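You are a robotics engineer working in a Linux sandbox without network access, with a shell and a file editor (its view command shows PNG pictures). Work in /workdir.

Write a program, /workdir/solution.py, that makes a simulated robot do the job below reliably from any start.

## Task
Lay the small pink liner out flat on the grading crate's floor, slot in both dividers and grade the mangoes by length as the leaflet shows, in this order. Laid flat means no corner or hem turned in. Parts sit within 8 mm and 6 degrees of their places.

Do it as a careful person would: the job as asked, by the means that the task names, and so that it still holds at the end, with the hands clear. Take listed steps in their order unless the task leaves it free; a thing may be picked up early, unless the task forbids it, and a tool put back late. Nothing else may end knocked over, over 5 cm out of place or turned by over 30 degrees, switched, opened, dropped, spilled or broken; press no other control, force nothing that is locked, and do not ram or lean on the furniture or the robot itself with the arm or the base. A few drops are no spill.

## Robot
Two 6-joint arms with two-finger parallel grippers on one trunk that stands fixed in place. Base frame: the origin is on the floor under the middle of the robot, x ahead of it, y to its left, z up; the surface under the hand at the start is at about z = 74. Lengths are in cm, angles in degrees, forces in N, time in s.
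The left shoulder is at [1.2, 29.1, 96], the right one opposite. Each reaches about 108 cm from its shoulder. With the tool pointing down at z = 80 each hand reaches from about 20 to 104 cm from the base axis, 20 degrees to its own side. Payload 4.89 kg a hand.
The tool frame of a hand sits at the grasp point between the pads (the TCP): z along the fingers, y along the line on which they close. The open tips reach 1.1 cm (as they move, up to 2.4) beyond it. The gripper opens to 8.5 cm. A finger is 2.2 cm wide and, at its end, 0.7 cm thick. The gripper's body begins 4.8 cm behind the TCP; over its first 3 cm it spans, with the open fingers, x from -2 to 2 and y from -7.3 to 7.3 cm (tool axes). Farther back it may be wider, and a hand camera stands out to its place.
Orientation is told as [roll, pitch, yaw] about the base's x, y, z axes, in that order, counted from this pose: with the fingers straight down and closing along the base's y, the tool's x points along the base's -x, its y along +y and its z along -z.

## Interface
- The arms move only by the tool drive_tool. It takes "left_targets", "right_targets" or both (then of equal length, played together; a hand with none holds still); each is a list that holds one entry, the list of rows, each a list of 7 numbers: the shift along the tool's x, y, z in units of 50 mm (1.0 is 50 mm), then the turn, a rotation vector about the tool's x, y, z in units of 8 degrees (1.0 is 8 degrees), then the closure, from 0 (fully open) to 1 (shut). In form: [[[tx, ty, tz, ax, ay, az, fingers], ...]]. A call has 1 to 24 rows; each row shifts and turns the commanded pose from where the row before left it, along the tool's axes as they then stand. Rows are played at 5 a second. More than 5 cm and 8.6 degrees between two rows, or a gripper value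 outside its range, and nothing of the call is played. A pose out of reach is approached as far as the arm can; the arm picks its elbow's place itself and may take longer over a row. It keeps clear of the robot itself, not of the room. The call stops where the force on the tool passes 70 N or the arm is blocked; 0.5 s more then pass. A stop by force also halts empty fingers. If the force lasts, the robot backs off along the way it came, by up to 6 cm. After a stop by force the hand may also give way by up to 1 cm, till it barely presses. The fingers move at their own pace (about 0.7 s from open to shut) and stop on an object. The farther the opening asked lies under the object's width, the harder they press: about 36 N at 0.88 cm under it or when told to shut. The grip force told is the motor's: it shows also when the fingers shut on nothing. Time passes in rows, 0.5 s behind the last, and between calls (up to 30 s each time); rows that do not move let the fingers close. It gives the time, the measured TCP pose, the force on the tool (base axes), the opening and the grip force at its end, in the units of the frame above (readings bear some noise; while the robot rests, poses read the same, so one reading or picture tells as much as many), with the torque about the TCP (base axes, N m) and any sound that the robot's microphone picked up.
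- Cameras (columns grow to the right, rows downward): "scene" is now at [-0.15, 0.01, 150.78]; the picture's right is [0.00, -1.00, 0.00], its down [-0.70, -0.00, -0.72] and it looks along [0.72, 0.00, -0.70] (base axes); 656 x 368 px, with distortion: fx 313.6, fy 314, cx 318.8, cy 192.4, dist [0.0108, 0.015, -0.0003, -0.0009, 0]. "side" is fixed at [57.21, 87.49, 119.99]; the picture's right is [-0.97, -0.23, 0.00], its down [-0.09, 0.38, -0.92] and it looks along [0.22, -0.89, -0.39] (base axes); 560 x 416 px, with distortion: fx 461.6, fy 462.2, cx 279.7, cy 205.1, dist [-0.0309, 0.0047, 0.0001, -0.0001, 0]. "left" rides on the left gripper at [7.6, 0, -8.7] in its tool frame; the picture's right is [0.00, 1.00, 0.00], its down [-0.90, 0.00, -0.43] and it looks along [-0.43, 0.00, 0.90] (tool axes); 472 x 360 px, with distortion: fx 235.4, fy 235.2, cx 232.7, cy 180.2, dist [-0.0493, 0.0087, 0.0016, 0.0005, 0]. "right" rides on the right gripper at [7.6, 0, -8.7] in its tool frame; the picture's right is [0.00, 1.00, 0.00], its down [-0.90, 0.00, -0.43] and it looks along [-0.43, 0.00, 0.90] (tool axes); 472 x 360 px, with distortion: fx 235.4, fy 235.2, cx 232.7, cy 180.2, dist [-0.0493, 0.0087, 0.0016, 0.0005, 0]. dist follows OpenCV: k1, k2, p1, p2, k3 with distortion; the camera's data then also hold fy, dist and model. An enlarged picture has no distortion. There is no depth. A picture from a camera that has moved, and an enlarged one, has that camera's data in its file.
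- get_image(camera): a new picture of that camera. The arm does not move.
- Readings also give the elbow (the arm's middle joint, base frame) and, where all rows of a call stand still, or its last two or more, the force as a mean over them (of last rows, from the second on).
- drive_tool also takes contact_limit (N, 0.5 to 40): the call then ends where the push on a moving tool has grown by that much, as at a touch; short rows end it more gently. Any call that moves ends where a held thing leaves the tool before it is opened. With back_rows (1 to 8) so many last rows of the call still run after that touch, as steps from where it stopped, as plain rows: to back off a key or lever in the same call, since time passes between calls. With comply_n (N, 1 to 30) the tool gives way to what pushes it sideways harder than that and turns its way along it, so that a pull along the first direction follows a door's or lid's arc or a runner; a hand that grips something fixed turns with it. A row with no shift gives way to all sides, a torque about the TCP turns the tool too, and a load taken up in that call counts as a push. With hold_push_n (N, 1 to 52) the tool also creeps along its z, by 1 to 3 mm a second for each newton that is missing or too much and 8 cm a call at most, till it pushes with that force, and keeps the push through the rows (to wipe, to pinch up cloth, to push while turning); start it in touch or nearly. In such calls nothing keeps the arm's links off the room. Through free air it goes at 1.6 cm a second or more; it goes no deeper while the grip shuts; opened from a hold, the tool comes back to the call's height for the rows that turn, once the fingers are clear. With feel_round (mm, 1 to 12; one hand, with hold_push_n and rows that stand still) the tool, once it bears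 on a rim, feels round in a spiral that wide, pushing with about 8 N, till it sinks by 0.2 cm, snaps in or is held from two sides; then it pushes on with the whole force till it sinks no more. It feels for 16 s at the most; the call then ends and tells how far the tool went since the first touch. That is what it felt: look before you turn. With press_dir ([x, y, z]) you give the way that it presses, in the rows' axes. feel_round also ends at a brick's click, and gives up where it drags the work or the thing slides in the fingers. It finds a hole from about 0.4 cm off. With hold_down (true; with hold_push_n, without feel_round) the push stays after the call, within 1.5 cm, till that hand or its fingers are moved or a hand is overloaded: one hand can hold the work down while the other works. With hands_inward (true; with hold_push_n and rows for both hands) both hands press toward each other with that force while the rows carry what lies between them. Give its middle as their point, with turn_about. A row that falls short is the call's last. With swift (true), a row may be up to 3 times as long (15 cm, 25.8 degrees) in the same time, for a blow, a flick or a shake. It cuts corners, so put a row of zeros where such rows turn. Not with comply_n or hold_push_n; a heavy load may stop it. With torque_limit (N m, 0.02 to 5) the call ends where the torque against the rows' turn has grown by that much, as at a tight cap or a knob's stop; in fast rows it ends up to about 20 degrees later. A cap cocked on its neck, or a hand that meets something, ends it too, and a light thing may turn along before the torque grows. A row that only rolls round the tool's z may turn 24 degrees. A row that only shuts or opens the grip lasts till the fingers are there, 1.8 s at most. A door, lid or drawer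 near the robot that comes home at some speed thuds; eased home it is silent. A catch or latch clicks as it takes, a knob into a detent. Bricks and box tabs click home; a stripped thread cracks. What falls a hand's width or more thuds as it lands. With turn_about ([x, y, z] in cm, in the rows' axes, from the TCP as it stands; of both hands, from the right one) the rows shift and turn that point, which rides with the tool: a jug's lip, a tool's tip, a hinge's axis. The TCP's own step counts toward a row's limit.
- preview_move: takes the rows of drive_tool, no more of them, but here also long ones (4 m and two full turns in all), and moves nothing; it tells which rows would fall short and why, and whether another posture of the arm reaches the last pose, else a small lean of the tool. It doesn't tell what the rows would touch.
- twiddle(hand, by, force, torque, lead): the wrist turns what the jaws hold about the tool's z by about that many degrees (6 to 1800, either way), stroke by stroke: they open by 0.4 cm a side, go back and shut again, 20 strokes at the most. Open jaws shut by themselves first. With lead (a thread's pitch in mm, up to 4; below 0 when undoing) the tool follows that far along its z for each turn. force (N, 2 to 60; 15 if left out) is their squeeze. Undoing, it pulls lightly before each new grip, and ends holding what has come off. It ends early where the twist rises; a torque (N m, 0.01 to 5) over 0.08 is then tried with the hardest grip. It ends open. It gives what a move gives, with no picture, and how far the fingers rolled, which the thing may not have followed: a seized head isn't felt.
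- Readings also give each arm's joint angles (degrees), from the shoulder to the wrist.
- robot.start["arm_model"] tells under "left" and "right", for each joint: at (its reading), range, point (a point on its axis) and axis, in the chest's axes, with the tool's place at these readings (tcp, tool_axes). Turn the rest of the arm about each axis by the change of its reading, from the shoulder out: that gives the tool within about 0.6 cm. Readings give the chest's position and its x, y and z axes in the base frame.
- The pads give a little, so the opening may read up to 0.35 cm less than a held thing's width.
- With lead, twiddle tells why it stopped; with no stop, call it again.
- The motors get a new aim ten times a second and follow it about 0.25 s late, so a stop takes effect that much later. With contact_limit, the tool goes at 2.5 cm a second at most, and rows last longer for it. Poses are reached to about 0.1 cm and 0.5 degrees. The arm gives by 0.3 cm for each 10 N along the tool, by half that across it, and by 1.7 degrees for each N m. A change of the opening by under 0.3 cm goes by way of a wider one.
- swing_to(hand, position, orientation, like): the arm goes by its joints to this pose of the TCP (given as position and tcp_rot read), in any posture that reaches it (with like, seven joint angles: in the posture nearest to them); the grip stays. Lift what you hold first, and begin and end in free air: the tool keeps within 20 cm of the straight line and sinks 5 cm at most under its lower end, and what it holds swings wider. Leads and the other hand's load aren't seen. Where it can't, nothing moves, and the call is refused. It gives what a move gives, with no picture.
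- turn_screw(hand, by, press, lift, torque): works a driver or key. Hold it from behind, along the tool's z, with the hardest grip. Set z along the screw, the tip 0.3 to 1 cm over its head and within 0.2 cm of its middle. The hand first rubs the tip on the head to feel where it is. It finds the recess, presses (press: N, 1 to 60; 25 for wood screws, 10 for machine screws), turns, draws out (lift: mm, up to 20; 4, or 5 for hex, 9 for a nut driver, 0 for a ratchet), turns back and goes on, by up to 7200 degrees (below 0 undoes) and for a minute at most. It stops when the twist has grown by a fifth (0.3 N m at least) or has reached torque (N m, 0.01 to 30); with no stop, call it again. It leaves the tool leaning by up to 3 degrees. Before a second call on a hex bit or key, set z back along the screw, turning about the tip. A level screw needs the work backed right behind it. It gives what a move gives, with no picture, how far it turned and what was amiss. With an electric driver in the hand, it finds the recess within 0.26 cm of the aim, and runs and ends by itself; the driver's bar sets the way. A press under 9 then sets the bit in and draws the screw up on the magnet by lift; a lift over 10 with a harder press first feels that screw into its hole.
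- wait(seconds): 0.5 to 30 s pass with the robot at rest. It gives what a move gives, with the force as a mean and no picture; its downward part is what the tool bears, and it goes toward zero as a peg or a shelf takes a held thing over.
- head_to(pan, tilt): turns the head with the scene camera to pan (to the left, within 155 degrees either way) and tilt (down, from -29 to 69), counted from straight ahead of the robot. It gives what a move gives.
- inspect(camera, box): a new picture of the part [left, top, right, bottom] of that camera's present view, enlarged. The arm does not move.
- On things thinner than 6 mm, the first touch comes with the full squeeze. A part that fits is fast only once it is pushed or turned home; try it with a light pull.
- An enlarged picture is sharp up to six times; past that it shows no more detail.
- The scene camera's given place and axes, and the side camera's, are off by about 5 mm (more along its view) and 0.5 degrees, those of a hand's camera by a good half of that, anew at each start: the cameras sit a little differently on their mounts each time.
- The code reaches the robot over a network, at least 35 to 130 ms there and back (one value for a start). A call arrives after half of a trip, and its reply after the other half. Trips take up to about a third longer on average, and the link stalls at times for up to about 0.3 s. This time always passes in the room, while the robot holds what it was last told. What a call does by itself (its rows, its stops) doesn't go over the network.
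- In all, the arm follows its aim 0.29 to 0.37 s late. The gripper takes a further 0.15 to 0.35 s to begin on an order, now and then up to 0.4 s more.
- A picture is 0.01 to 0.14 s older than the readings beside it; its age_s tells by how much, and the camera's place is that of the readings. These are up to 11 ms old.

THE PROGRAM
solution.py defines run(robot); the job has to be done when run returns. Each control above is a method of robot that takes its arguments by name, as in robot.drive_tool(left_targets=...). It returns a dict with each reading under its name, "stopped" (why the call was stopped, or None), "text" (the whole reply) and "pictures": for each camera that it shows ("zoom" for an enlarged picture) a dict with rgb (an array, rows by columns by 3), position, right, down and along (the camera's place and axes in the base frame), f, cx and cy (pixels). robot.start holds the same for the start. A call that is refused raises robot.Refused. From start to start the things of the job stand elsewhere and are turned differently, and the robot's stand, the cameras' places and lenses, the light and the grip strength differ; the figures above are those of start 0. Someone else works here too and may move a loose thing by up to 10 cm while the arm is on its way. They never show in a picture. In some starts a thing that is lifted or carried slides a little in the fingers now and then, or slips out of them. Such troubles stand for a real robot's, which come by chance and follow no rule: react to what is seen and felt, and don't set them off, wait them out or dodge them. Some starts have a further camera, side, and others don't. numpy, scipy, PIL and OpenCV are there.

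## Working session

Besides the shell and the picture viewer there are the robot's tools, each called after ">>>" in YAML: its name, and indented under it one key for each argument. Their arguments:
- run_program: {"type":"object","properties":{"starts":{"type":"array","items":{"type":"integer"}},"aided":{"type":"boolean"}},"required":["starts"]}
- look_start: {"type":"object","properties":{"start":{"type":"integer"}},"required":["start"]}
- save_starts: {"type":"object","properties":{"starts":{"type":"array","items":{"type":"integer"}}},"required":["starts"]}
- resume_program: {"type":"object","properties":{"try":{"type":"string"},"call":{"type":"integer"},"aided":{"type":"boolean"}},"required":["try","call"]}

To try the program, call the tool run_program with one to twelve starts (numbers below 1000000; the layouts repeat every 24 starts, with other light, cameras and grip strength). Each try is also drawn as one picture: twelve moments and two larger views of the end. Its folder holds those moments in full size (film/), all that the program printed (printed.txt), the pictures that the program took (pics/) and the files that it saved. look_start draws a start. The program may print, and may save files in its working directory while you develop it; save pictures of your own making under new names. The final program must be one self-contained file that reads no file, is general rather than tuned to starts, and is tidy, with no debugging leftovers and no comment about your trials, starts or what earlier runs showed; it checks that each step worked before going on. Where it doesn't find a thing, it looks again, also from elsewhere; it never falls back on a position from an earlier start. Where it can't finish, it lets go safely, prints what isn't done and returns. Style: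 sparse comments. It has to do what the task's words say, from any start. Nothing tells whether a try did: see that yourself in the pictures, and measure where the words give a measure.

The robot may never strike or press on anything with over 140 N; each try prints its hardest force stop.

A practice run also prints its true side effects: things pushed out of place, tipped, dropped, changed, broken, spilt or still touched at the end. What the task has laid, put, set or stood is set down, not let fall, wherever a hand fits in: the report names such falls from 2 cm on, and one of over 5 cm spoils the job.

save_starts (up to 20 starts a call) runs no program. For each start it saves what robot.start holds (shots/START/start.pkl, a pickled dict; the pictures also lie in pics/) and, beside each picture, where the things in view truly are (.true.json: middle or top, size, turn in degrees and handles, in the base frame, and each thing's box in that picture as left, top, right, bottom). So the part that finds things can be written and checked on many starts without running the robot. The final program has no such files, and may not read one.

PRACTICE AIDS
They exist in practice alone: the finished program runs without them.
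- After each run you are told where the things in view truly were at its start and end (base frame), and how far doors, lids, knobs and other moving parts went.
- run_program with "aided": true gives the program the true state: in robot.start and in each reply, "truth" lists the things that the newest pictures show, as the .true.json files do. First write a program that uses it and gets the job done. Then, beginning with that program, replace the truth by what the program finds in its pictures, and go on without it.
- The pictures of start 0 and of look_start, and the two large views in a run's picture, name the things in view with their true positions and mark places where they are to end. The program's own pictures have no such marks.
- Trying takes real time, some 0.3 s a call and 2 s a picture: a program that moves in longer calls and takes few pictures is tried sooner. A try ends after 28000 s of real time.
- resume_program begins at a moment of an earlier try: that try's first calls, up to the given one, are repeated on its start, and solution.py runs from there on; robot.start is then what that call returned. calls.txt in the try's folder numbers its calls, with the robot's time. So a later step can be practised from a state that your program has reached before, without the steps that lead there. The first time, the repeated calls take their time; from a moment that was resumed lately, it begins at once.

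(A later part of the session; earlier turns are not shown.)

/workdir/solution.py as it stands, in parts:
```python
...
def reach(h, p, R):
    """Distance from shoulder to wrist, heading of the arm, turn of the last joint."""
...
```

```bash
cd /workdir; cat > dev/p1.py <<'E'
"""Line the grading crate, slot in its two dividers and grade nine mangoes by length.

Lengths are in cm, angles in degrees; poses are 4x4 matrices in the base frame.
"""
from dataclasses import dataclass
from itertools import product

import cv2
import numpy as np
from scipy.optimize import least_squares
from scipy.spatial.transform import Rotation

TABLE, FLOOR, RIM = 74.0, 74.8, 85.0
LINER = (33.0, 21.0)
DIVIDER = (23.6, 0.4, 9.4)
SLOTS = (-3.85, 7.9)
SEATED = FLOOR + DIVIDER[2] / 2 + 0.05
ROWS = (-7.5, 7.7, 0.1)

FULL_OPENING = 8.54
CAMERA = np.array([7.6, 0.0, -8.7])
DOWN = np.diag([-1.0, 1.0, -1.0])
UP = np.array([0.0, 0.0, 1.0])
SHOULDER = {'left': np.array([6.0, 42.0, 96.0]), 'right': np.array([6.0, -42.0, 96.0])}
REST = {'left': (58.0, 42.0, 105.0), 'right': (52.0, -48.0, 105.0)}
CLEAR = RIM + 7.0


@dataclass(frozen=True)
class Grade:
    name: str
    length: float
    width: float
    height: float
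    middle: float
    bay: float


GRADES = (Grade('long', 12.2, 5.8, 5.3, 2.5, -10.85),
          Grade('medium', 10.2, 5.3, 4.9, 2.3, 2.0),
          Grade('short', 8.3, 4.8, 4.5, 2.1, 12.9))


@dataclass(eq=False)
class Mango:
    grade: Grade
    pose: np.ndarray


class Trouble(Exception):
    """A step cannot be finished."""


# ---------------------------------------------------------------- geometry

def turned(axes, angles):
    return Rotation.from_euler(axes, angles, degrees=True).as_matrix()


def frame(position=(0, 0, 0), rotation=np.eye(3)):
    pose = np.eye(4)
    pose[:3, :3], pose[:3, 3] = rotation, position
    return pose


def level(x=0.0, y=0.0, z=0.0, yaw=0.0):
    return frame((x, y, z), turned('z', yaw))


def tool(position, roll=0.0, pitch=0.0, yaw=0.0):
    return frame(position, turned('xyz', (roll, pitch, yaw)) @ DOWN)


def shifted(pose, by):
    return frame(pose[:3, 3] + by, pose[:3, :3])


def at_height(pose, z):
    return shifted(pose, (z - pose[2, 3]) * UP)


def place(pose, points):
    return np.asarray(points) @ pose[:3, :3].T + pose[:3, 3]


def local(pose, points):
    return (np.asarray(points) - pose[:3, 3]) @ pose[:3, :3]


def wrap(angle, period=360.0):
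    return (angle + period / 2) % period - period / 2


def yaw_of(pose):
    return np.degrees(np.arctan2(pose[1, 0], pose[0, 0]))


def apart(a, b, period=360.0):
    """Horizontal distance and difference in yaw between two poses."""
    return np.hypot(*(a[:2, 3] - b[:2, 3])), abs(wrap(yaw_of(a) - yaw_of(b), period))


def unit(v):
    return v / np.linalg.norm(v, axis=-1, keepdims=True)


def box(length, width, height=0.0):
    return np.array(list(product((-0.5, 0.5), repeat=3))) * (length, width, height)


# ---------------------------------------------------------------- reach and clearance

def arm_state(hand, poses):
    """Shoulder-to-wrist distance, heading of the arm and angle of the last joint."""
    axis = poses[..., :3, 2]
    wrist = poses[..., :3, 3] - 24.21 * axis - SHOULDER[hand]
    offset = np.arcsin(np.minimum(1.0, 13.35 / np.hypot(wrist[..., 0], wrist[..., 1])))
    heading = np.arctan2(wrist[..., 1], wrist[..., 0]) + np.sign(SHOULDER[hand][1]) * offset
    cos, sin = np.cos(heading), np.sin(heading)
    link = unit(np.cross(axis, np.stack([-sin, cos, 0 * sin], -1)))
    joint = wrist - 10.0 * link
    span = np.hypot(joint[..., 0] * cos + joint[..., 1] * sin, joint[..., 2])
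    last = np.arctan2(-(poses[..., :3, 1] * link).sum(-1), -(poses[..., :3, 0] * link).sum(-1))
    return span, np.degrees(heading), np.degrees(last)


def reachable(hand, poses):
    span, _, last = arm_state(hand, poses)
    return (span < 80.6) & (np.abs(last) < 170)


def unwound(hand, pose):
    """Roll, pitch and yaw of a tool pose, the yaw within the wrist's own range."""
    angles = Rotation.from_matrix(pose[:3, :3] @ DOWN).as_euler('xyz', degrees=True)
    _, heading, last = arm_state(hand, pose)
    angles[2] = heading + last + wrap(angles[2] - heading - last)
    return angles


def fingertip(opening):
    """How far the fingers reach beyond the tool point."""
    return np.sqrt(5.75 ** 2 - (opening / 2 - 0.57) ** 2) - 3.3


def finger_outline(opening):
    """Half depth, y and z along the outside of a finger, from its tip to its knuckle."""
    pad, tip, shut = opening / 2, fingertip(opening), 1 - opening / FULL_OPENING
    finger = [(1.1, pad + out, tip - up) for out, up in ((0, 0), (0.75, 0), (1.0, 1), (1.3, 2))]
    finger += [(1.5, pad + 2.1, tip - 3.5)]
    joint, knuckle = (1.9, pad + 3.15, tip - 4.8), (1.9, 6.8 - 0.7 * shut ** 2, 2.4 * shut - 9.2)
    return np.vstack([finger, np.linspace(joint, knuckle, 4)])


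def hand_points(opening):
    points = [(k * half, side * y, z) for half, y, z in finger_outline(opening)
              for k in (-1, 0, 1) for side in (-1, 1)]
    points += [(3.75 * np.cos(a), 3.75 * np.sin(a), z)
               for a in np.linspace(0, 2 * np.pi, 16, endpoint=False) for z in (-7, -10)]
    points += list(product((-5.9, -4.8, 6.3, 7.4, 8.5, 9.5), (-1.4, 1.4), (-8.4,)))
    points += list(product((-5.9, 9.5), (-1.4, 1.4), (-10, -12)))
    return np.array(points)


def rounded_distance(x, y, half_x, half_y, radius):
    dx, dy = np.abs(x) - half_x + radius, np.abs(y) - half_y + radius
    return np.hypot(np.maximum(dx, 0), np.maximum(dy, 0)) + np.minimum(np.maximum(dx, dy), 0) - radius


def crate_distance(crate, points):
    x, y, z = np.moveaxis(local(crate, points), -1, 0)
    flare = 0.07 * (np.minimum(z, RIM) - RIM)
    inside = rounded_distance(x, y, 18.4 + flare, 12.7 + flare, 2.9)
    outside = rounded_distance(x, y, 20.0, 14.3, 4.5)
    side, above = np.maximum(-inside, outside), z - RIM
    wall = np.hypot(np.maximum(side, 0), np.maximum(above, 0)) + np.minimum(np.maximum(side, above), 0)
    return np.minimum(wall, np.maximum(outside, z - FLOOR))


def divider_distance(pose, points):
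    d = np.abs(local(pose, points)) - np.array(DIVIDER) / 2 - (0, 0.25, 0)
    return np.linalg.norm(np.maximum(d, 0), axis=-1) + np.minimum(d.max(-1), 0)


def mango_distance(mango, points):
    grade = mango.grade
    x, y, z = np.moveaxis(local(mango.pose, points), -1, 0)
    x = np.maximum(np.abs(x) - (grade.length - grade.width) / 2, 0)
    return np.sqrt(x ** 2 + y ** 2 + z ** 2) - grade.width / 2


@dataclass
class Obstacles:
    crate: np.ndarray
    dividers: list
    mangoes: list

    def around(self, pose, radius=19.0):
        return Obstacles(self.crate, [d for d in self.dividers if apart(d, pose)[0] < radius + 10],
                         [m for m in self.mangoes if apart(m.pose, pose)[0] < radius])

    def distance(self, points):
        found = [points[..., 2] - TABLE, crate_distance(self.crate, points)]
        found += [divider_distance(d, points) for d in self.dividers]
        found += [mango_distance(m, points) for m in self.mangoes]
        return np.min(found, axis=0)


def way_out(poses):
    """Upward direction that keeps the open pads sliding in their own plane."""
    across = poses[..., :3, 1]
    return unit(UP - across[..., 2:] * across)


def clearances(hand, poses, opening, obstacles, top):
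    """Least gap around the open hand at each pose and on its way up; -1 where out of reach."""
    raised = poses.copy()
    raised[:, 2, 3] = top
    gaps = np.where(reachable(hand, poses) & reachable(hand, raised), np.inf, -1.0)
    shape, outward = hand_points(opening), way_out(poses)
    for lift, along in ((0, UP), (2, outward), (4.5, outward), (2.5, UP), (5, UP)):
        live = gaps > 0
        if live.any():
            origins = (poses[:, :3, 3] + lift * along)[live]
            points = shape @ poses[live, :3, :3].transpose(0, 2, 1) + origins[:, None]
            gaps[live] = np.minimum(gaps[live], obstacles.distance(points).min(1))
    return gaps


def mango_grasps(grade):
    """Tool poses in a mango's own frame, with a cost for straying from the plain one."""
    poses, costs = [], []
    tip = fingertip(grade.width - 0.3)
    for flip, roll, pitch, depth in product((0, 180), range(-24, 25, 4), range(-48, 49, 6), (1.1, 0.7)):
        if abs(roll) < 12 or abs(pitch) < 25:
            rotation = turned('yxz', (pitch, roll, flip)) @ DOWN
            poses.append(frame((depth - tip) * rotation[:, 2], rotation))
            costs.append(0.004 * (abs(roll) + abs(pitch)) + 0.15 * (1.1 - depth))
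    return np.array(poses), np.array(costs)


def divider_grasps():
    poses, costs = [], []
    for flip, pitch, along in product((0, 180), range(-25, 26, 5), range(-4, 5)):
        poses.append(frame((along, 0, DIVIDER[2] / 2 - 0.4), turned('yz', (pitch, flip)) @ DOWN))
        costs.append(0.006 * abs(pitch) + 0.04 * abs(along))
    return np.array(poses), np.array(costs)


def view_pose(hand, target, distance, yaws):
    """A reachable pose that puts the hand's camera as nearly as may be above the target."""
    back = unit((SHOULDER[hand] - target) * (1, 1, 0))
    for lean, yaw in product(range(0, 52, 3), yaws):
        leaning = Rotation.from_rotvec(lean * np.cross(UP, back), degrees=True).as_matrix()
        rotation = leaning @ turned('yz', (10, yaw)) @ DOWN
        pose = frame(target + distance * leaning @ UP - rotation @ CAMERA, rotation)
        pose = shifted(pose, max(0.0, CLEAR - 1 - pose[2, 3]) * UP)
        if reachable(hand, pose):
            return pose
    raise Trouble('a place to look from is out of reach')


# ---------------------------------------------------------------- arms

class Arms:
    def __init__(self, robot):
        self.robot, self.state = robot, robot.start
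        self.asked = {hand: min(self.width(hand), FULL_OPENING) for hand in SHOULDER}

    def pose(self, hand):
        return tool(self.state[hand + '_position'], *self.state[hand + '_tcp_rot'])

    def width(self, hand):
        return self.state[hand + '_gripper_width']

    def rows(self, hand, way, step, turn):
        here, opening, rows = self.pose(hand), self.asked[hand], []
        for leg in way:
            goal, wanted, least = (*leg, 1)[:3] if isinstance(leg, tuple) else (leg, None, 1)
            goal = here if goal is None else goal
            opening = opening if wanted is None else wanted
            start, end = unwound(hand, here), unwound(hand, goal)
            shift = goal[:3, 3] - here[:3, 3]
            count = max(least, int(np.ceil(max(np.linalg.norm(shift) / step,
                                               np.linalg.norm(end - start) / turn))))
            now = here[:3, :3]
            for angles in np.linspace(start, end, count + 1)[1:]:
                then = turned('xyz', angles) @ DOWN
                spin = Rotation.from_matrix(now.T @ then).as_rotvec(degrees=True)
                closure = np.clip(1 - opening / FULL_OPENING, 0, 1)
                rows.append([float(v) for v in (*(now.T @ shift / count / 5), *(spin / 8), closure)])
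                now = then
            here = goal
        return rows

    def move(self, hand, *way, step=4.0, turn=6.5, **limits):
        """Follow poses or (pose, opening[, least rows]); True unless the arm was stopped."""
        rows = self.rows(hand, way, step, turn)
        for first in range(0, len(rows), 24):
            part = rows[first:first + 24]
            self.state = self.robot.drive_tool(**{hand + '_targets': [part]}, **limits)
            self.asked[hand] = (1 - part[-1][6]) * FULL_OPENING
            if self.state['stopped']:
                return False
        return True

    def grip(self, hand, opening):
        self.move(hand, (None, opening, 3))
        return self.width(hand)

    def miss(self, hand, goal):
        return np.linalg.norm(self.pose(hand)[:3, 3] - goal[:3, 3])

    def travel(self, hand, goal, opening=None, above=CLEAR, step=4.0):
        """Go up, across and down to a pose; True if it was reached."""
        here = self.pose(hand)
        way = [at_height(here, above)] if here[2, 3] < above - 1.5 else []
        way += [(at_height(goal, max(above, goal[2, 3])), opening), (goal, None, 2)]
        if not self.move(hand, *way, step=step):
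            return False
        if self.miss(hand, goal) > 0.3:
            self.move(hand, (goal, None, 2))
        return self.miss(hand, goal) < 1.0

    def touch(self, hand, goal, force, step=0.5):
        """Move toward a pose till something is felt; gives the way that is left."""
        self.move(hand, goal, step=step, contact_limit=force)
        return self.miss(hand, goal)

    def rest(self, hand):
        goal = tool(REST[hand])
        if self.miss(hand, goal) > 1.0:
            self.travel(hand, goal, FULL_OPENING, above=CLEAR + 4)
E
cat > dev/p3.py <<'E'


# ---------------------------------------------------------------- the job

class Job:
    def __init__(self, robot):
        self.arms = Arms(robot)
        self.eyes = Eyes(robot, self.arms)
        self.crate = None
        self.dividers = []
        self.mangoes = []
        self.spots = []

    def obstacles(self, without=None):
        return Obstacles(self.crate, [d for d in self.dividers if d is not without],
                         [m for m in self.mangoes if m is not without])

    def use(self, hand):
        self.arms.rest('left' if hand == 'right' else 'right')

    def look(self, hand, target, distance, yaws=(0,), tag=''):
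        self.use(hand)
        if not self.arms.travel(hand, view_pose(hand, np.asarray(target, float), distance, yaws), FULL_OPENING):
            raise Trouble('the arm was held up on its way to look')
        return self.eyes.picture(hand, tag)

    def across(self):
        """Hand yaws that lay the crate's length across the picture, the handier one first."""
        yaw = wrap(yaw_of(self.crate) + 90, 180)
        return (yaw,) if abs(yaw) < 60 else (yaw, yaw + 180)

    # ---- crate

    def find_crate(self):
        for hand in SHOULDER:
            self.arms.rest(hand)
        self.crate = self.eyes.rough_crate()
        middle = place(self.crate, (0, 0, FLOOR))
        yaw = self.across()[0]
        views = [('left', self.look('left', middle, distance, (yaw + turn,), 'cal'))
                 for distance, turn in ((36, 0), (26, -70))]
        views += [('right', self.look('right', middle, distance, (yaw + turn,), 'cal'))
                  for distance, turn in ((26, -70), (26, 70), (38, 0))]
        self.crate = self.eyes.calibrate(views, self.crate)

    def check_crate(self):
        picture = self.look('right', place(self.crate, (0, 0, FLOOR)), 40, self.across(), 'crate')
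        self.crate = self.eyes.crate(picture, self.crate)
        return picture

    # ---- liner

    def slide(self, hand, sheet, goal, surface):
        """Press on the middle of the sheet with both fingertips and slide it to the goal."""
        turn = wrap(yaw_of(goal) - yaw_of(sheet), 180)
        yaw = wrap(yaw_of(sheet), 90)
        above = tool((*sheet[:2, 3], surface + 3), yaw=yaw)
        self.arms.travel(hand, above, FULL_OPENING)
        self.arms.touch(hand, at_height(above, surface), 2)
        end = tool((*goal[:2, 3], self.arms.pose(hand)[2, 3]), yaw=yaw + turn)
        self.arms.move(hand, (None, None, 2), (end, None, 4), (None, None, 2), step=1.0, turn=3, hold_push_n=3)
        self.arms.move(hand, shifted(self.arms.pose(hand), 4 * UP), step=1.5)

    def lay_liner(self):
        arms = self.arms
        sheet = self.eyes.rough_liner()
        picture = self.look('left', place(sheet, (-8, 0, 0)), 36, tag='liner')
        sheet = self.eyes.liner(picture, sheet)
        edge = self.eyes.table_edge(picture, sheet)
        self.slide('left', sheet, edge @ level(LINER[0] / 2 - 6.0), TABLE)
        picture = self.look('left', place(edge, (3, 0, 0)), 34, tag='slid')
        sheet = self.eyes.liner(picture, sheet)
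        hem = at_height(sheet @ level(-LINER[0] / 2), 0)

        def jaws(x, z, tilt=47):
            return hem @ tool((x, 0, z), -tilt, 0, 90)

        arms.travel('left', jaws(2, TABLE + 14, 20), 7.0)
        arms.move('left', jaws(0.2, TABLE + 6), jaws(0.2, TABLE + 1))
        arms.move('left', jaws(4, TABLE + 1), step=1.0)
        arms.move('left', *[(jaws(4 - 2.3 * k, TABLE + 1 + 1.6 * k), 7 * (1 - k)) for k in np.linspace(0.1, 1, 10)],
                  (None, 0, 3))
        self.eyes.picture('left', 'scooped')
        arms.move('left', jaws(4, TABLE + 12), jaws(10, TABLE + 24, 50), jaws(14, TABLE + 43, 52), step=2.0)
        lane = at_height(self.crate, 0)
        if lane[:2, 0] @ (1, -1) < 0:
            lane = lane @ level(yaw=180)

        def over(x, z, tilt, y=0.0):
            return lane @ tool((x, y, z), -tilt, 0, 90)

        arms.move('left', (over(-11, TABLE + 43, 52), None), (None, None, 4), step=2.0, turn=4)
        tip = self.eyes.liner_tip(self.eyes.picture('left', 'hang'), arms.pose('left'))
        x, y, z = local(lane, tip) - local(lane, arms.pose('left')[:3, 3])
        first = np.array([16.0 - x, FLOOR + 1 - z, 52, -y])
        last = np.array([-13.3, FLOOR + 12.8, 47, 0])
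        way = [over(*(first + (last - first) * (1 - (1 - k) ** 1.4, k, k, 1))) for k in (0.25, 0.5, 0.75, 1)]
        arms.move('left', over(*(first + (-1, 10, 0, 0))), over(*first), *way, step=1.2)
        arms.grip('left', 1.5)
        arms.move('left', over(-14.3, FLOOR + 13.6, 5), over(-14.3, CLEAR + 1, 0), step=1.0, turn=4)
        for _ in range(3):
            picture = self.check_crate()
            goal = at_height(self.crate, FLOOR)
            sheet = self.eyes.liner(picture, goal)
            off, askew = apart(sheet, goal, 180)
            if off < 0.3 and askew < 1:
                break
            self.slide('right', sheet, goal, FLOOR)

    # ---- dividers

    def slot(self, index):
        return self.crate @ level(SLOTS[index], 0, SEATED, 90)

    def divider_grasp(self, hand, source, goal):
        grasps, costs = divider_grasps()
        obstacles = self.obstacles(source)
        top = CLEAR + 4.5
        taking = clearances(hand, source @ grasps, 2.4, obstacles, top)
        options = []
        for end in (goal, goal @ level(yaw=180)):
            gaps = np.minimum(taking, clearances(hand, end @ grasps, 2.4, obstacles, top))
            wrist = np.abs(arm_state(hand, source @ grasps)[2]) + np.abs(arm_state(hand, end @ grasps)[2])
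            scores = np.where(gaps > 0.1, np.minimum(gaps, 0.4) - costs - 0.0005 * wrist, -np.inf)
            options.append((scores.max(), grasps[scores.argmax()], end))
        score, grasp, end = max(options, key=lambda option: option[0])
        return (grasp, end) if np.isfinite(score) else None

    def move_divider(self, hand, index, slot):
        arms = self.arms
        self.use(hand)
        source = self.dividers[index]
        grasp, goal = self.divider_grasp(hand, source, self.slot(slot))
        arms.travel(hand, shifted(source @ grasp, 6 * UP), 2.4)
        source = self.eyes.divider(self.eyes.picture(hand, 'divnear'), source)
        arms.move(hand, shifted(source @ grasp, 3 * UP), step=2)
        arms.touch(hand, source @ grasp, 5, step=1.0)
        print('divider grip', arms.grip(hand, 0))
        high = RIM + DIVIDER[2] / 2 + 2
        arms.move(hand, at_height(source, high) @ grasp, step=1.5)
        arms.travel(hand, at_height(goal, high) @ grasp, step=3)
        self.eyes.picture(hand, 'divheld')
        other = 'left' if hand == 'right' else 'right'
        facing = goal[:3, 1] * np.sign(goal[:2, 1] @ (SHOULDER[other] - goal[:3, 3])[:2])
        if abs(facing[1]) > 0.7:
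            yaw = np.degrees(np.arctan2(-facing[1], -facing[0]))
            spy = tool(at_height(goal, high + 6)[:3, 3] + 27 * facing + (-6, 0, 0), 0, -45, yaw)
            if reachable(other, spy):
                arms.travel(other, spy)
                self.eyes.picture(other, 'divside')
        self.eyes.picture('scene', 'divscene')
        left = arms.touch(hand, shifted(goal, -0.4 * UP) @ grasp, 6)
        print('divider left', left, arms.state[hand + '_force'])
        arms.grip(hand, 2.4)
        arms.move(hand, shifted(arms.pose(hand), 8 * UP), step=2)
        self.dividers[index] = self.eyes.divider(self.eyes.picture(hand, 'divin'), goal)

    def slot_dividers(self):
        rough = self.eyes.rough_dividers()
        picture = self.look('left', rough, 36, tag='holder')
        self.dividers = self.eyes.dividers(picture)
        order = sorted((0, 1), key=lambda k: -arm_state('left', self.slot(k) @ tool((0, 0, 0)))[0])
        far, near = order
        self.check_crate()
        if self.divider_grasp('left', self.dividers[0], self.slot(far)):
            self.move_divider('left', 0, far)
        else:
            self.move_divider('left', 0, near)
            self.check_crate()
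            self.move_divider('right', 0, far)
        self.check_crate()
        self.move_divider('left', 1, near)
        self.check_crate()

    # ---- mangoes

    def berth(self, grade, y):
        return self.crate @ level(grade.bay, y, FLOOR + grade.middle + 0.05)

    def in_crate(self, pose):
        x, y, _ = local(self.crate, pose[:3, 3])
        return abs(x) < 18.4 and abs(y) < 12.7

    def opening(self, grade, pose):
        return grade.width + (0.5 if self.in_crate(pose) else 1.0)

    def free_spots(self, mango):
        """A few poses on the table with room for the mango to be set down and taken anew."""
        grade, others = mango.grade, self.obstacles(mango)
        spine = np.outer(np.linspace(-0.5, 0.5, 5), (grade.length - grade.width, 0, 0))
        found = []
        for turn in (0, 90, -90):
            poses = [level(*spot, TABLE + grade.middle, yaw_of(mango.pose) + turn) for spot in self.spots]
            gaps = [others.distance(at_height(pose, TABLE + 4)[:3, 3] + spine @ pose[:3, :3].T).min() for pose in poses]
            ranked = sorted(zip(gaps, poses), key=lambda pair: -pair[0])
            found += [pose for gap, pose in ranked[:2] if gap > grade.width / 2 + 0.6]
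        return found

    def route(self, mango, row):
        """Value and first hop (hand, grasp, goal) of the best way to bring a mango to its row."""
        grade, others = mango.grade, self.obstacles(mango)
        grasps, costs = mango_grasps(grade)
        known = {}

        def gaps(hand, pose):
            if (hand, id(pose)) not in known:
                known[hand, id(pose)] = clearances(hand, pose @ grasps, self.opening(grade, pose),
                                                   others.around(pose), CLEAR)
            return known[hand, id(pose)]

        def hop(source, goal):
            options = []
            for hand in ('right', 'left'):
                gap = np.minimum(gaps(hand, source), gaps(hand, goal))
                wrist = np.abs(arm_state(hand, source @ grasps)[2]) + np.abs(arm_state(hand, goal @ grasps)[2])
                value = np.where(gap > 0.05, np.minimum(gap, 0.5) - 0.75 - costs - 0.0002 * wrist, -np.inf)
                options.append((value.max() - 0.05 * (hand == 'left'), (hand, grasps[value.argmax()], goal)))
            return max(options, key=lambda option: option[0])

        def chain(*poses):
            hops = [hop(a, b) for a, b in zip(poses, poses[1:])]
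            return sum(value for value, _ in hops), hops[0][1]

        goal = self.berth(grade, row)
        stage = self.berth(grade, 0.55 * row)
        routes = [chain(mango.pose, goal)]
        if abs(row) > 1 and apart(mango.pose, stage)[0] > 1.5:
            routes.append(chain(mango.pose, stage, goal))
        if max(value for value, _ in routes) < -0.8:
            for spot in self.free_spots(mango):
                routes += [chain(mango.pose, spot, goal), chain(mango.pose, spot, stage, goal)]
        return max(routes, key=lambda route: route[0])

    def carry_mango(self, mango, hand, grasp, goal):
        arms, grade = self.arms, mango.grade
        self.use(hand)
        taking = mango.pose @ grasp
        outward = way_out(taking)
        arms.travel(hand, shifted(taking, 9 * outward), self.opening(grade, mango.pose))
        self.eyes.picture(hand, 'near')
        left = arms.touch(hand, taking, 4, step=1.0)
        width = arms.grip(hand, grade.width - 0.8)
        print(' take', round(left, 2), width, arms.state[hand + '_gripper_force'], arms.state[hand + '_force'])
        putting = goal @ grasp
        if self.in_crate(mango.pose) and apart(mango.pose, goal)[0] < 5:
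            arms.move(hand, shifted(taking, UP), shifted(putting, UP), step=1.0)
        else:
            arms.move(hand, shifted(taking, 3 * UP), step=1.5)
            arms.travel(hand, at_height(putting, CLEAR), step=3)
        self.eyes.picture(hand, 'held')
        left = arms.touch(hand, shifted(putting, -0.3 * UP), 2.5)
        print(' put', round(left, 2), arms.width(hand), arms.state[hand + '_force'])
        arms.grip(hand, self.opening(grade, goal))
        here = arms.pose(hand)
        arms.move(hand, shifted(here, 5 * way_out(here)), step=1.5)
        mango.pose = goal

    def look_into_bay(self, grade):
        yaw = yaw_of(self.crate)
        picture = self.look('right', self.berth(grade, 0)[:3, 3], 28, (yaw, yaw + 180), 'bay')
        self.crate = self.eyes.crate(picture, self.crate)
        self.eyes.mangoes(picture, self)

    def survey(self):
        for target in self.eyes.rough_mangoes():
            self.eyes.mangoes(self.look('right', target, 36, tag='survey'), self)
        self.spots = [m.pose[:2, 3] for m in self.mangoes if reachable('right', tool((*m.pose[:2, 3], CLEAR)))]

    def sits(self, mango, row, shift=0.4, turn=3.5):
        off, askew = apart(mango.pose, self.berth(mango.grade, row))
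        return off < shift and askew < turn

    def fill_bay(self, grade):
        for _ in range(9):
            own = [m for m in self.mangoes if m.grade is grade]
            rows = [row for row in ROWS if not any(self.sits(m, row) for m in own)]
            loose = [m for m in own if not any(self.sits(m, row) for row in ROWS)]
            if not rows:
                return
            inside = [m for m in loose if self.in_crate(m.pose)]
            if inside:
                mango = inside[0]
                pairs = [(mango, min(rows, key=lambda row: apart(mango.pose, self.berth(grade, row))[0]))]
            else:
                pairs = list(product(loose, [row for row in rows if abs(row) > 1] or rows))
            (value, (hand, grasp, goal)), mango = max(((self.route(m, row), m) for m, row in pairs),
                                                      key=lambda option: option[0][0])
            print(grade.name, mango.pose[:2, 3].round(1), round(value, 2), hand, Rotation.from_matrix(grasp[:3, :3] @ DOWN).as_euler('yxz', degrees=True).round(), '->', local(self.crate, goal[:3, 3]).round(1))
            if not np.isfinite(value):
                raise Trouble(f'no way to bring a {grade.name} mango to its place')
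            if not self.in_crate(mango.pose):
                self.eyes.mangoes(self.look('right', mango.pose[:3, 3], 24, (wrap(yaw_of(mango.pose), 180),), 'mango'), self)
            self.carry_mango(mango, hand, grasp, goal)
            if self.in_crate(goal):
                self.look_into_bay(grade)
            else:
                self.eyes.mangoes(self.look('right', mango.pose[:3, 3], 24, tag='mango'), self)
            print(' now', local(self.crate, mango.pose[:3, 3]).round(2), round(wrap(yaw_of(mango.pose) - yaw_of(self.crate)), 1), self.eyes.tilt(mango), 'crate', self.crate[:2, 3].round(2))

    def grade_mangoes(self):
        self.survey()
        for grade in GRADES:
            self.fill_bay(grade)


def run(robot):
    job = Job(robot)
    try:
        job.find_crate()
        job.lay_liner()
        job.slot_dividers()
        job.grade_mangoes()
        job.check_crate()
    except Trouble as trouble:
        print('Not done:', trouble)
    finally:
        job.eyes.dump()
    for hand in SHOULDER:
        job.arms.rest(hand)
E
cat > dev/aid.py <<'E'


import pickle
class Eyes:
    def __init__(self, robot, arms):
        self.robot, self.arms, self.log = robot, arms, []
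        self.truth = robot.start['truth']
    def picture(self, camera, tag='', box=None):
        r = self.robot.inspect(camera=camera, box=box) if box else self.robot.get_image(camera=camera)
        p = dict(r['pictures']['zoom' if box else camera]); p['truth'] = r['truth']
        self.log.append(dict(tag=tag, camera=camera, truth=r['truth'], tools={h: self.arms.pose(h) for h in SHOULDER}, widths={h: self.arms.width(h) for h in SHOULDER}, position=p['position']))
        return p
    def dump(self):
        pickle.dump(self.log, open('log.pkl', 'wb'))
    def named(self, p, name): return [t for t in p['truth'] if name in t['name'] and 'centre' in t]
    def rough_crate(self):
        self.scene = self.picture('scene', 'scene')
        uv = np.array([t['box'] for t in self.scene['truth'] if 'box' in t and 'leaflet' not in t['name']])
        self.picture('scene', 'zoom', [int(v) for v in (*np.maximum(uv[:, :2].min(0) - 15, 0), *(uv[:, 2:].max(0) + 15))])
        return self.crate(self.scene, None)
    def crate(self, p, prior):
        t = [t for t in p['truth'] if t['name'] == 'grading crate']
        return level(*t[0]['centre'][:2], 0, t[0]['yaw']) if t else prior
    def calibrate(self, views, prior): return self.crate(views[-1][1], prior)
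    def rough_liner(self): return self.liner(self.scene, level(z=TABLE))
    def liner(self, p, prior):
        K = np.array(self.named(p, 'liner')[0]['own_corners']); d = K[1] + K[2] - K[0] - K[3]
        print('liner', K.tolist(), self.named(p, 'liner')[0]['top_z'], self.named(p, 'liner')[0]['lies_open'])
        return level(*K.mean(0)[:2], prior[2, 3], np.degrees(np.arctan2(d[1], d[0])))
    def table_edge(self, p, sheet): return level(59 if sheet[0, 3] < 82.5 else 64, sheet[1, 3], TABLE)
    def liner_tip(self, p, pose):
        K = np.array(self.named(p, 'liner')[0]['own_corners']); return (K[1] + K[2]) / 2
    def rough_dividers(self): return np.mean([t['centre'] for t in self.named(self.scene, 'crate divider')], 0)
    def dividers(self, p): return [level(*t['centre'], t['yaw']) for t in self.named(p, 'crate divider')]
    def divider(self, p, prior):
        d = min(self.dividers(p), key=lambda d: apart(d, prior)[0])
        print('divider', d[:3, 3], yaw_of(d))
        return d if apart(d, prior)[1] < 90 else d @ level(yaw=180)
    def rough_mangoes(self):
        P = np.array([t['centre'] for t in self.named(self.scene, 'mango')]); lo, hi = P.min(0), P.max(0)
        return [np.array([x, (lo[1] + hi[1]) / 2, 76.3]) for x in (lo[0] + 5, (lo[0] + hi[0]) / 2 + 3, hi[0] - 1)]
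    def mangoes(self, p, job):
        for t in self.named(p, 'mango'):
            g = [g for g in GRADES if t['name'].startswith(g.name)][0]; T = level(*t['centre'], t['yaw'])
            m = [m for m in job.mangoes if m.grade is g and apart(m.pose, T)[0] < 3.5]
            if not m: m = [Mango(g, T)]; job.mangoes += m
            m[0].pose = T; m[0].tilt = t['tilt']
    def tilt(self, m): return m.tilt
E
cat dev/p1.py dev/aid.py dev/p3.py > solution.py; python3 -c "
import solution as S, numpy as np, time
for h in ('left','right'):
  for c in ((79,-3),(84,-8),(79,-13),(80,-18)):
    for d,y in ((36,0),(26,-70),(26,70),(40,0)):
        T=S.view_pose(h,np.array([*c,74.8]),d,(y,)); print(h,c,d,y,T[:3,3].round(),S.unwound(h,T).round())
" | awk 'NR%3==1'
```

```text
left (79, -3) 36 0 [ 80.  -0. 101.] [-6. -0. -1.]
left (79, -3) 40 0 [ 80.   0. 105.] [-6. -0. -1.]
left (84, -8) 26 70 [85. -2. 91.] [-3. 11. 69.]
left (79, -13) 26 -70 [ 77. -15.  92.] [ 10.  -5. -70.]
left (80, -18) 36 0 [ 78. -12. 101.] [-13.  -6.  -0.]
left (80, -18) 40 0 [ 77. -11. 105.] [-13.  -6.  -0.]
right (79, -3) 26 70 [80.  2. 91.] [-2.  8. 70.]
right (84, -8) 26 -70 [ 86. -14.  91.] [  0.  10. -70.]
right (79, -13) 36 0 [ 84. -14. 101.] [1. 7. 0.]
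right (79, -13) 40 0 [ 82. -14. 105.] [2. 4. 0.]
right (80, -18) 26 70 [ 82. -12.  91.] [ 0. 10. 70.]
```

```bash
cd /workdir; ls; ls dev; wc -l dev/p1.py dev/aid.py dev/p3.py; cat dev/p1.py
```

```text
dev
pics
runs
shots
solution.py
start0
aid.py
ba.py
base.py
cal0_right.npy
exp.py
g.py
g2.py
g3.py
g4.py
m.png
m2.png
mont.py
p1.py
p3.py
pr.sh
sheet0.png
sheet1.png
sum.py
tr.py
util.py
which.py
  332 dev/p1.py
   48 dev/aid.py
  319 dev/p3.py
  699 total
"""Line the grading crate, slot in its two dividers and grade nine mangoes by length.

Lengths are in cm, angles in degrees; poses are 4x4 matrices in the base frame.
"""
from dataclasses import dataclass
from itertools import product

import cv2
import numpy as np
from scipy.optimize import least_squares
from scipy.spatial.transform import Rotation

TABLE, FLOOR, RIM = 74.0, 74.8, 85.0
LINER = (33.0, 21.0)
DIVIDER = (23.6, 0.4, 9.4)
SLOTS = (-3.85, 7.9)
SEATED = FLOOR + DIVIDER[2] / 2 + 0.05
ROWS = (-7.5, 7.7, 0.1)

FULL_OPENING = 8.54
CAMERA = np.array([7.6, 0.0, -8.7])
DOWN = np.diag([-1.0, 1.0, -1.0])
UP = np.array([0.0, 0.0, 1.0])
SHOULDER = {'left': np.array([6.0, 42.0, 96.0]), 'right': np.array([6.0, -42.0, 96.0])}
REST = {'left': (58.0, 42.0, 105.0), 'right': (52.0, -48.0, 105.0)}
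CLEAR = RIM + 7.0


@dataclass(frozen=True)
class Grade:
    name: str
    length: float
    width: float
    height: float
    middle: float
    bay: float


GRADES = (Grade('long', 12.2, 5.8, 5.3, 2.5, -10.85),
          Grade('medium', 10.2, 5.3, 4.9, 2.3, 2.0),
          Grade('short', 8.3, 4.8, 4.5, 2.1, 12.9))


@dataclass(eq=False)
class Mango:
    grade: Grade
    pose: np.ndarray


class Trouble(Exception):
    """A step cannot be finished."""


# ---------------------------------------------------------------- geometry

def turned(axes, angles):
    return Rotation.from_euler(axes, angles, degrees=True).as_matrix()


def frame(position=(0, 0, 0), rotation=np.eye(3)):
    pose = np.eye(4)
    pose[:3, :3], pose[:3, 3] = rotation, position
    return pose


def level(x=0.0, y=0.0, z=0.0, yaw=0.0):
    return frame((x, y, z), turned('z', yaw))


def tool(position, roll=0.0, pitch=0.0, yaw=0.0):
    return frame(position, turned('xyz', (roll, pitch, yaw)) @ DOWN)


def shifted(pose, by):
    return frame(pose[:3, 3] + by, pose[:3, :3])


def at_height(pose, z):
    return shifted(pose, (z - pose[2, 3]) * UP)


def place(pose, points):
    return np.asarray(points) @ pose[:3, :3].T + pose[:3, 3]


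def local(pose, points):
    return (np.asarray(points) - pose[:3, 3]) @ pose[:3, :3]


def wrap(angle, period=360.0):
    return (angle + period / 2) % period - period / 2


def yaw_of(pose):
    return np.degrees(np.arctan2(pose[1, 0], pose[0, 0]))


def apart(a, b, period=360.0):
    """Horizontal distance and difference in yaw between two poses."""
    return np.hypot(*(a[:2, 3] - b[:2, 3])), abs(wrap(yaw_of(a) - yaw_of(b), period))


def unit(v):
    return v / np.linalg.norm(v, axis=-1, keepdims=True)


def box(length, width, height=0.0):
    return np.array(list(product((-0.5, 0.5), repeat=3))) * (length, width, height)


# ---------------------------------------------------------------- reach and clearance

def arm_state(hand, poses):
    """Shoulder-to-wrist distance, heading of the arm and angle of the last joint."""
    axis = poses[..., :3, 2]
    wrist = poses[..., :3, 3] - 24.21 * axis - SHOULDER[hand]
    offset = np.arcsin(np.minimum(1.0, 13.35 / np.hypot(wrist[..., 0], wrist[..., 1])))
    heading = np.arctan2(wrist[..., 1], wrist[..., 0]) + np.sign(SHOULDER[hand][1]) * offset
    cos, sin = np.cos(heading), np.sin(heading)
    link = unit(np.cross(axis, np.stack([-sin, cos, 0 * sin], -1)))
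    joint = wrist - 10.0 * link
    span = np.hypot(joint[..., 0] * cos + joint[..., 1] * sin, joint[..., 2])
    last = np.arctan2(-(poses[..., :3, 1] * link).sum(-1), -(poses[..., :3, 0] * link).sum(-1))
    return span, np.degrees(heading), np.degrees(last)


def reachable(hand, poses):
    span, _, last = arm_state(hand, poses)
    return (span < 80.6) & (np.abs(last) < 170)


def unwound(hand, pose):
    """Roll, pitch and yaw of a tool pose, the yaw within the wrist's own range."""
    angles = Rotation.from_matrix(pose[:3, :3] @ DOWN).as_euler('xyz', degrees=True)
    _, heading, last = arm_state(hand, pose)
    angles[2] = heading + last + wrap(angles[2] - heading - last)
    return angles


def fingertip(opening):
    """How far the fingers reach beyond the tool point."""
    return np.sqrt(5.75 ** 2 - (opening / 2 - 0.57) ** 2) - 3.3


def finger_outline(opening):
    """Half depth, y and z along the outside of a finger, from its tip to its knuckle."""
    pad, tip, shut = opening / 2, fingertip(opening), 1 - opening / FULL_OPENING
    finger = [(1.1, pad + out, tip - up) for out, up in ((0, 0), (0.75, 0), (1.0, 1), (1.3, 2))]
    finger += [(1.5, pad + 2.1, tip - 3.5)]
    joint, knuckle = (1.9, pad + 3.15, tip - 4.8), (1.9, 6.8 - 0.7 * shut ** 2, 2.4 * shut - 9.2)
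    return np.vstack([finger, np.linspace(joint, knuckle, 4)])


def hand_points(opening):
    points = [(k * half, side * y, z) for half, y, z in finger_outline(opening)
              for k in (-1, 0, 1) for side in (-1, 1)]
    points += [(3.75 * np.cos(a), 3.75 * np.sin(a), z)
               for a in np.linspace(0, 2 * np.pi, 16, endpoint=False) for z in (-7, -10)]
    points += list(product((-5.9, -4.8, 6.3, 7.4, 8.5, 9.5), (-1.4, 1.4), (-8.4,)))
    points += list(product((-5.9, 9.5), (-1.4, 1.4), (-10, -12)))
    return np.array(points)


def rounded_distance(x, y, half_x, half_y, radius):
    dx, dy = np.abs(x) - half_x + radius, np.abs(y) - half_y + radius
    return np.hypot(np.maximum(dx, 0), np.maximum(dy, 0)) + np.minimum(np.maximum(dx, dy), 0) - radius


def crate_distance(crate, points):
    x, y, z = np.moveaxis(local(crate, points), -1, 0)
    flare = 0.07 * (np.minimum(z, RIM) - RIM)
    inside = rounded_distance(x, y, 18.4 + flare, 12.7 + flare, 2.9)
    outside = rounded_distance(x, y, 20.0, 14.3, 4.5)
    side, above = np.maximum(-inside, outside), z - RIM
    wall = np.hypot(np.maximum(side, 0), np.maximum(above, 0)) + np.minimum(np.maximum(side, above), 0)
    return np.minimum(wall, np.maximum(outside, z - FLOOR))


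def divider_distance(pose, points):
    d = np.abs(local(pose, points)) - np.array(DIVIDER) / 2 - (0, 0.25, 0)
    return np.linalg.norm(np.maximum(d, 0), axis=-1) + np.minimum(d.max(-1), 0)


def mango_distance(mango, points):
    grade = mango.grade
    x, y, z = np.moveaxis(local(mango.pose, points), -1, 0)
    x = np.maximum(np.abs(x) - (grade.length - grade.width) / 2, 0)
    return np.sqrt(x ** 2 + y ** 2 + z ** 2) - grade.width / 2


@dataclass
class Obstacles:
    crate: np.ndarray
    dividers: list
    mangoes: list

    def around(self, pose, radius=19.0):
        return Obstacles(self.crate, [d for d in self.dividers if apart(d, pose)[0] < radius + 10],
                         [m for m in self.mangoes if apart(m.pose, pose)[0] < radius])

    def distance(self, points):
        found = [points[..., 2] - TABLE, crate_distance(self.crate, points)]
        found += [divider_distance(d, points) for d in self.dividers]
        found += [mango_distance(m, points) for m in self.mangoes]
        return np.min(found, axis=0)


def way_out(poses):
    """Upward direction that keeps the open pads sliding in their own plane."""
    across = poses[..., :3, 1]
    return unit(UP - across[..., 2:] * across)


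def clearances(hand, poses, opening, obstacles, top):
    """Least gap around the open hand at each pose and on its way up; -1 where out of reach."""
    raised = poses.copy()
    raised[:, 2, 3] = top
    gaps = np.where(reachable(hand, poses) & reachable(hand, raised), np.inf, -1.0)
    shape, outward = hand_points(opening), way_out(poses)
    for lift, along in ((0, UP), (2, outward), (4.5, outward), (2.5, UP), (5, UP)):
        live = gaps > 0
        if live.any():
            origins = (poses[:, :3, 3] + lift * along)[live]
            points = shape @ poses[live, :3, :3].transpose(0, 2, 1) + origins[:, None]
            gaps[live] = np.minimum(gaps[live], obstacles.distance(points).min(1))
    return gaps


def mango_grasps(grade):
    """Tool poses in a mango's own frame, with a cost for straying from the plain one."""
    poses, costs = [], []
    tip = fingertip(grade.width - 0.3)
    for flip, roll, pitch, depth in product((0, 180), range(-24, 25, 4), range(-48, 49, 6), (1.1, 0.7)):
        if abs(roll) < 12 or abs(pitch) < 25:
            rotation = turned('yxz', (pitch, roll, flip)) @ DOWN
            poses.append(frame((depth - tip) * rotation[:, 2], rotation))
            costs.append(0.004 * (abs(roll) + abs(pitch)) + 0.15 * (1.1 - depth))
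    return np.array(poses), np.array(costs)


def divider_grasps():
    poses, costs = [], []
    for flip, pitch, along in product((0, 180), range(-25, 26, 5), range(-4, 5)):
        poses.append(frame((along, 0, DIVIDER[2] / 2 - 0.4), turned('yz', (pitch, flip)) @ DOWN))
        costs.append(0.006 * abs(pitch) + 0.04 * abs(along))
    return np.array(poses), np.array(costs)


def view_pose(hand, target, distance, yaws):
    """A reachable pose that puts the hand's camera as nearly as may be above the target."""
    back = unit((SHOULDER[hand] - target) * (1, 1, 0))
    for lean, yaw in product(range(0, 52, 3), yaws):
        leaning = Rotation.from_rotvec(lean * np.cross(UP, back), degrees=True).as_matrix()
        rotation = leaning @ turned('yz', (10, yaw)) @ DOWN
        pose = frame(target + distance * leaning @ UP - rotation @ CAMERA, rotation)
        pose = shifted(pose, max(0.0, CLEAR - 1 - pose[2, 3]) * UP)
        if reachable(hand, pose):
            return pose
    raise Trouble('a place to look from is out of reach')


# ---------------------------------------------------------------- arms

class Arms:
    def __init__(self, robot):
        self.robot, self.state = robot, robot.start
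        self.asked = {hand: min(self.width(hand), FULL_OPENING) for hand in SHOULDER}

    def pose(self, hand):
        return tool(self.state[hand + '_position'], *self.state[hand + '_tcp_rot'])

    def width(self, hand):
        return self.state[hand + '_gripper_width']

    def rows(self, hand, way, step, turn):
        here, opening, rows = self.pose(hand), self.asked[hand], []
        for leg in way:
            goal, wanted, least = (*leg, 1)[:3] if isinstance(leg, tuple) else (leg, None, 1)
            goal = here if goal is None else goal
            opening = opening if wanted is None else wanted
            start, end = unwound(hand, here), unwound(hand, goal)
            shift = goal[:3, 3] - here[:3, 3]
            count = max(least, int(np.ceil(max(np.linalg.norm(shift) / step,
                                               np.linalg.norm(end - start) / turn))))
            now = here[:3, :3]
            for angles in np.linspace(start, end, count + 1)[1:]:
                then = turned('xyz', angles) @ DOWN
                spin = Rotation.from_matrix(now.T @ then).as_rotvec(degrees=True)
                closure = np.clip(1 - opening / FULL_OPENING, 0, 1)
                rows.append([float(v) for v in (*(now.T @ shift / count / 5), *(spin / 8), closure)])
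                now = then
            here = goal
        return rows

    def move(self, hand, *way, step=4.0, turn=6.5, **limits):
        """Follow poses or (pose, opening[, least rows]); True unless the arm was stopped."""
        rows = self.rows(hand, way, step, turn)
        for first in range(0, len(rows), 24):
            part = rows[first:first + 24]
            self.state = self.robot.drive_tool(**{hand + '_targets': [part]}, **limits)
            self.asked[hand] = (1 - part[-1][6]) * FULL_OPENING
            if self.state['stopped']:
                return False
        return True

    def grip(self, hand, opening):
        self.move(hand, (None, opening, 3))
        return self.width(hand)

    def miss(self, hand, goal):
        return np.linalg.norm(self.pose(hand)[:3, 3] - goal[:3, 3])

    def travel(self, hand, goal, opening=None, above=CLEAR, step=4.0):
        """Go up, across and down to a pose; True if it was reached."""
        here = self.pose(hand)
        way = [at_height(here, above)] if here[2, 3] < above - 1.5 else []
        way += [(at_height(goal, max(above, goal[2, 3])), opening), (goal, None, 2)]
        if not self.move(hand, *way, step=step):
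            return False
        if self.miss(hand, goal) > 0.3:
            self.move(hand, (goal, None, 2))
        return self.miss(hand, goal) < 1.0

    def touch(self, hand, goal, force, step=0.5):
        """Move toward a pose till something is felt; gives the way that is left."""
        self.move(hand, goal, step=step, contact_limit=force)
        return self.miss(hand, goal)

    def rest(self, hand):
        goal = tool(REST[hand])
        if self.miss(hand, goal) > 1.0:
            self.travel(hand, goal, FULL_OPENING, above=CLEAR + 4)
```

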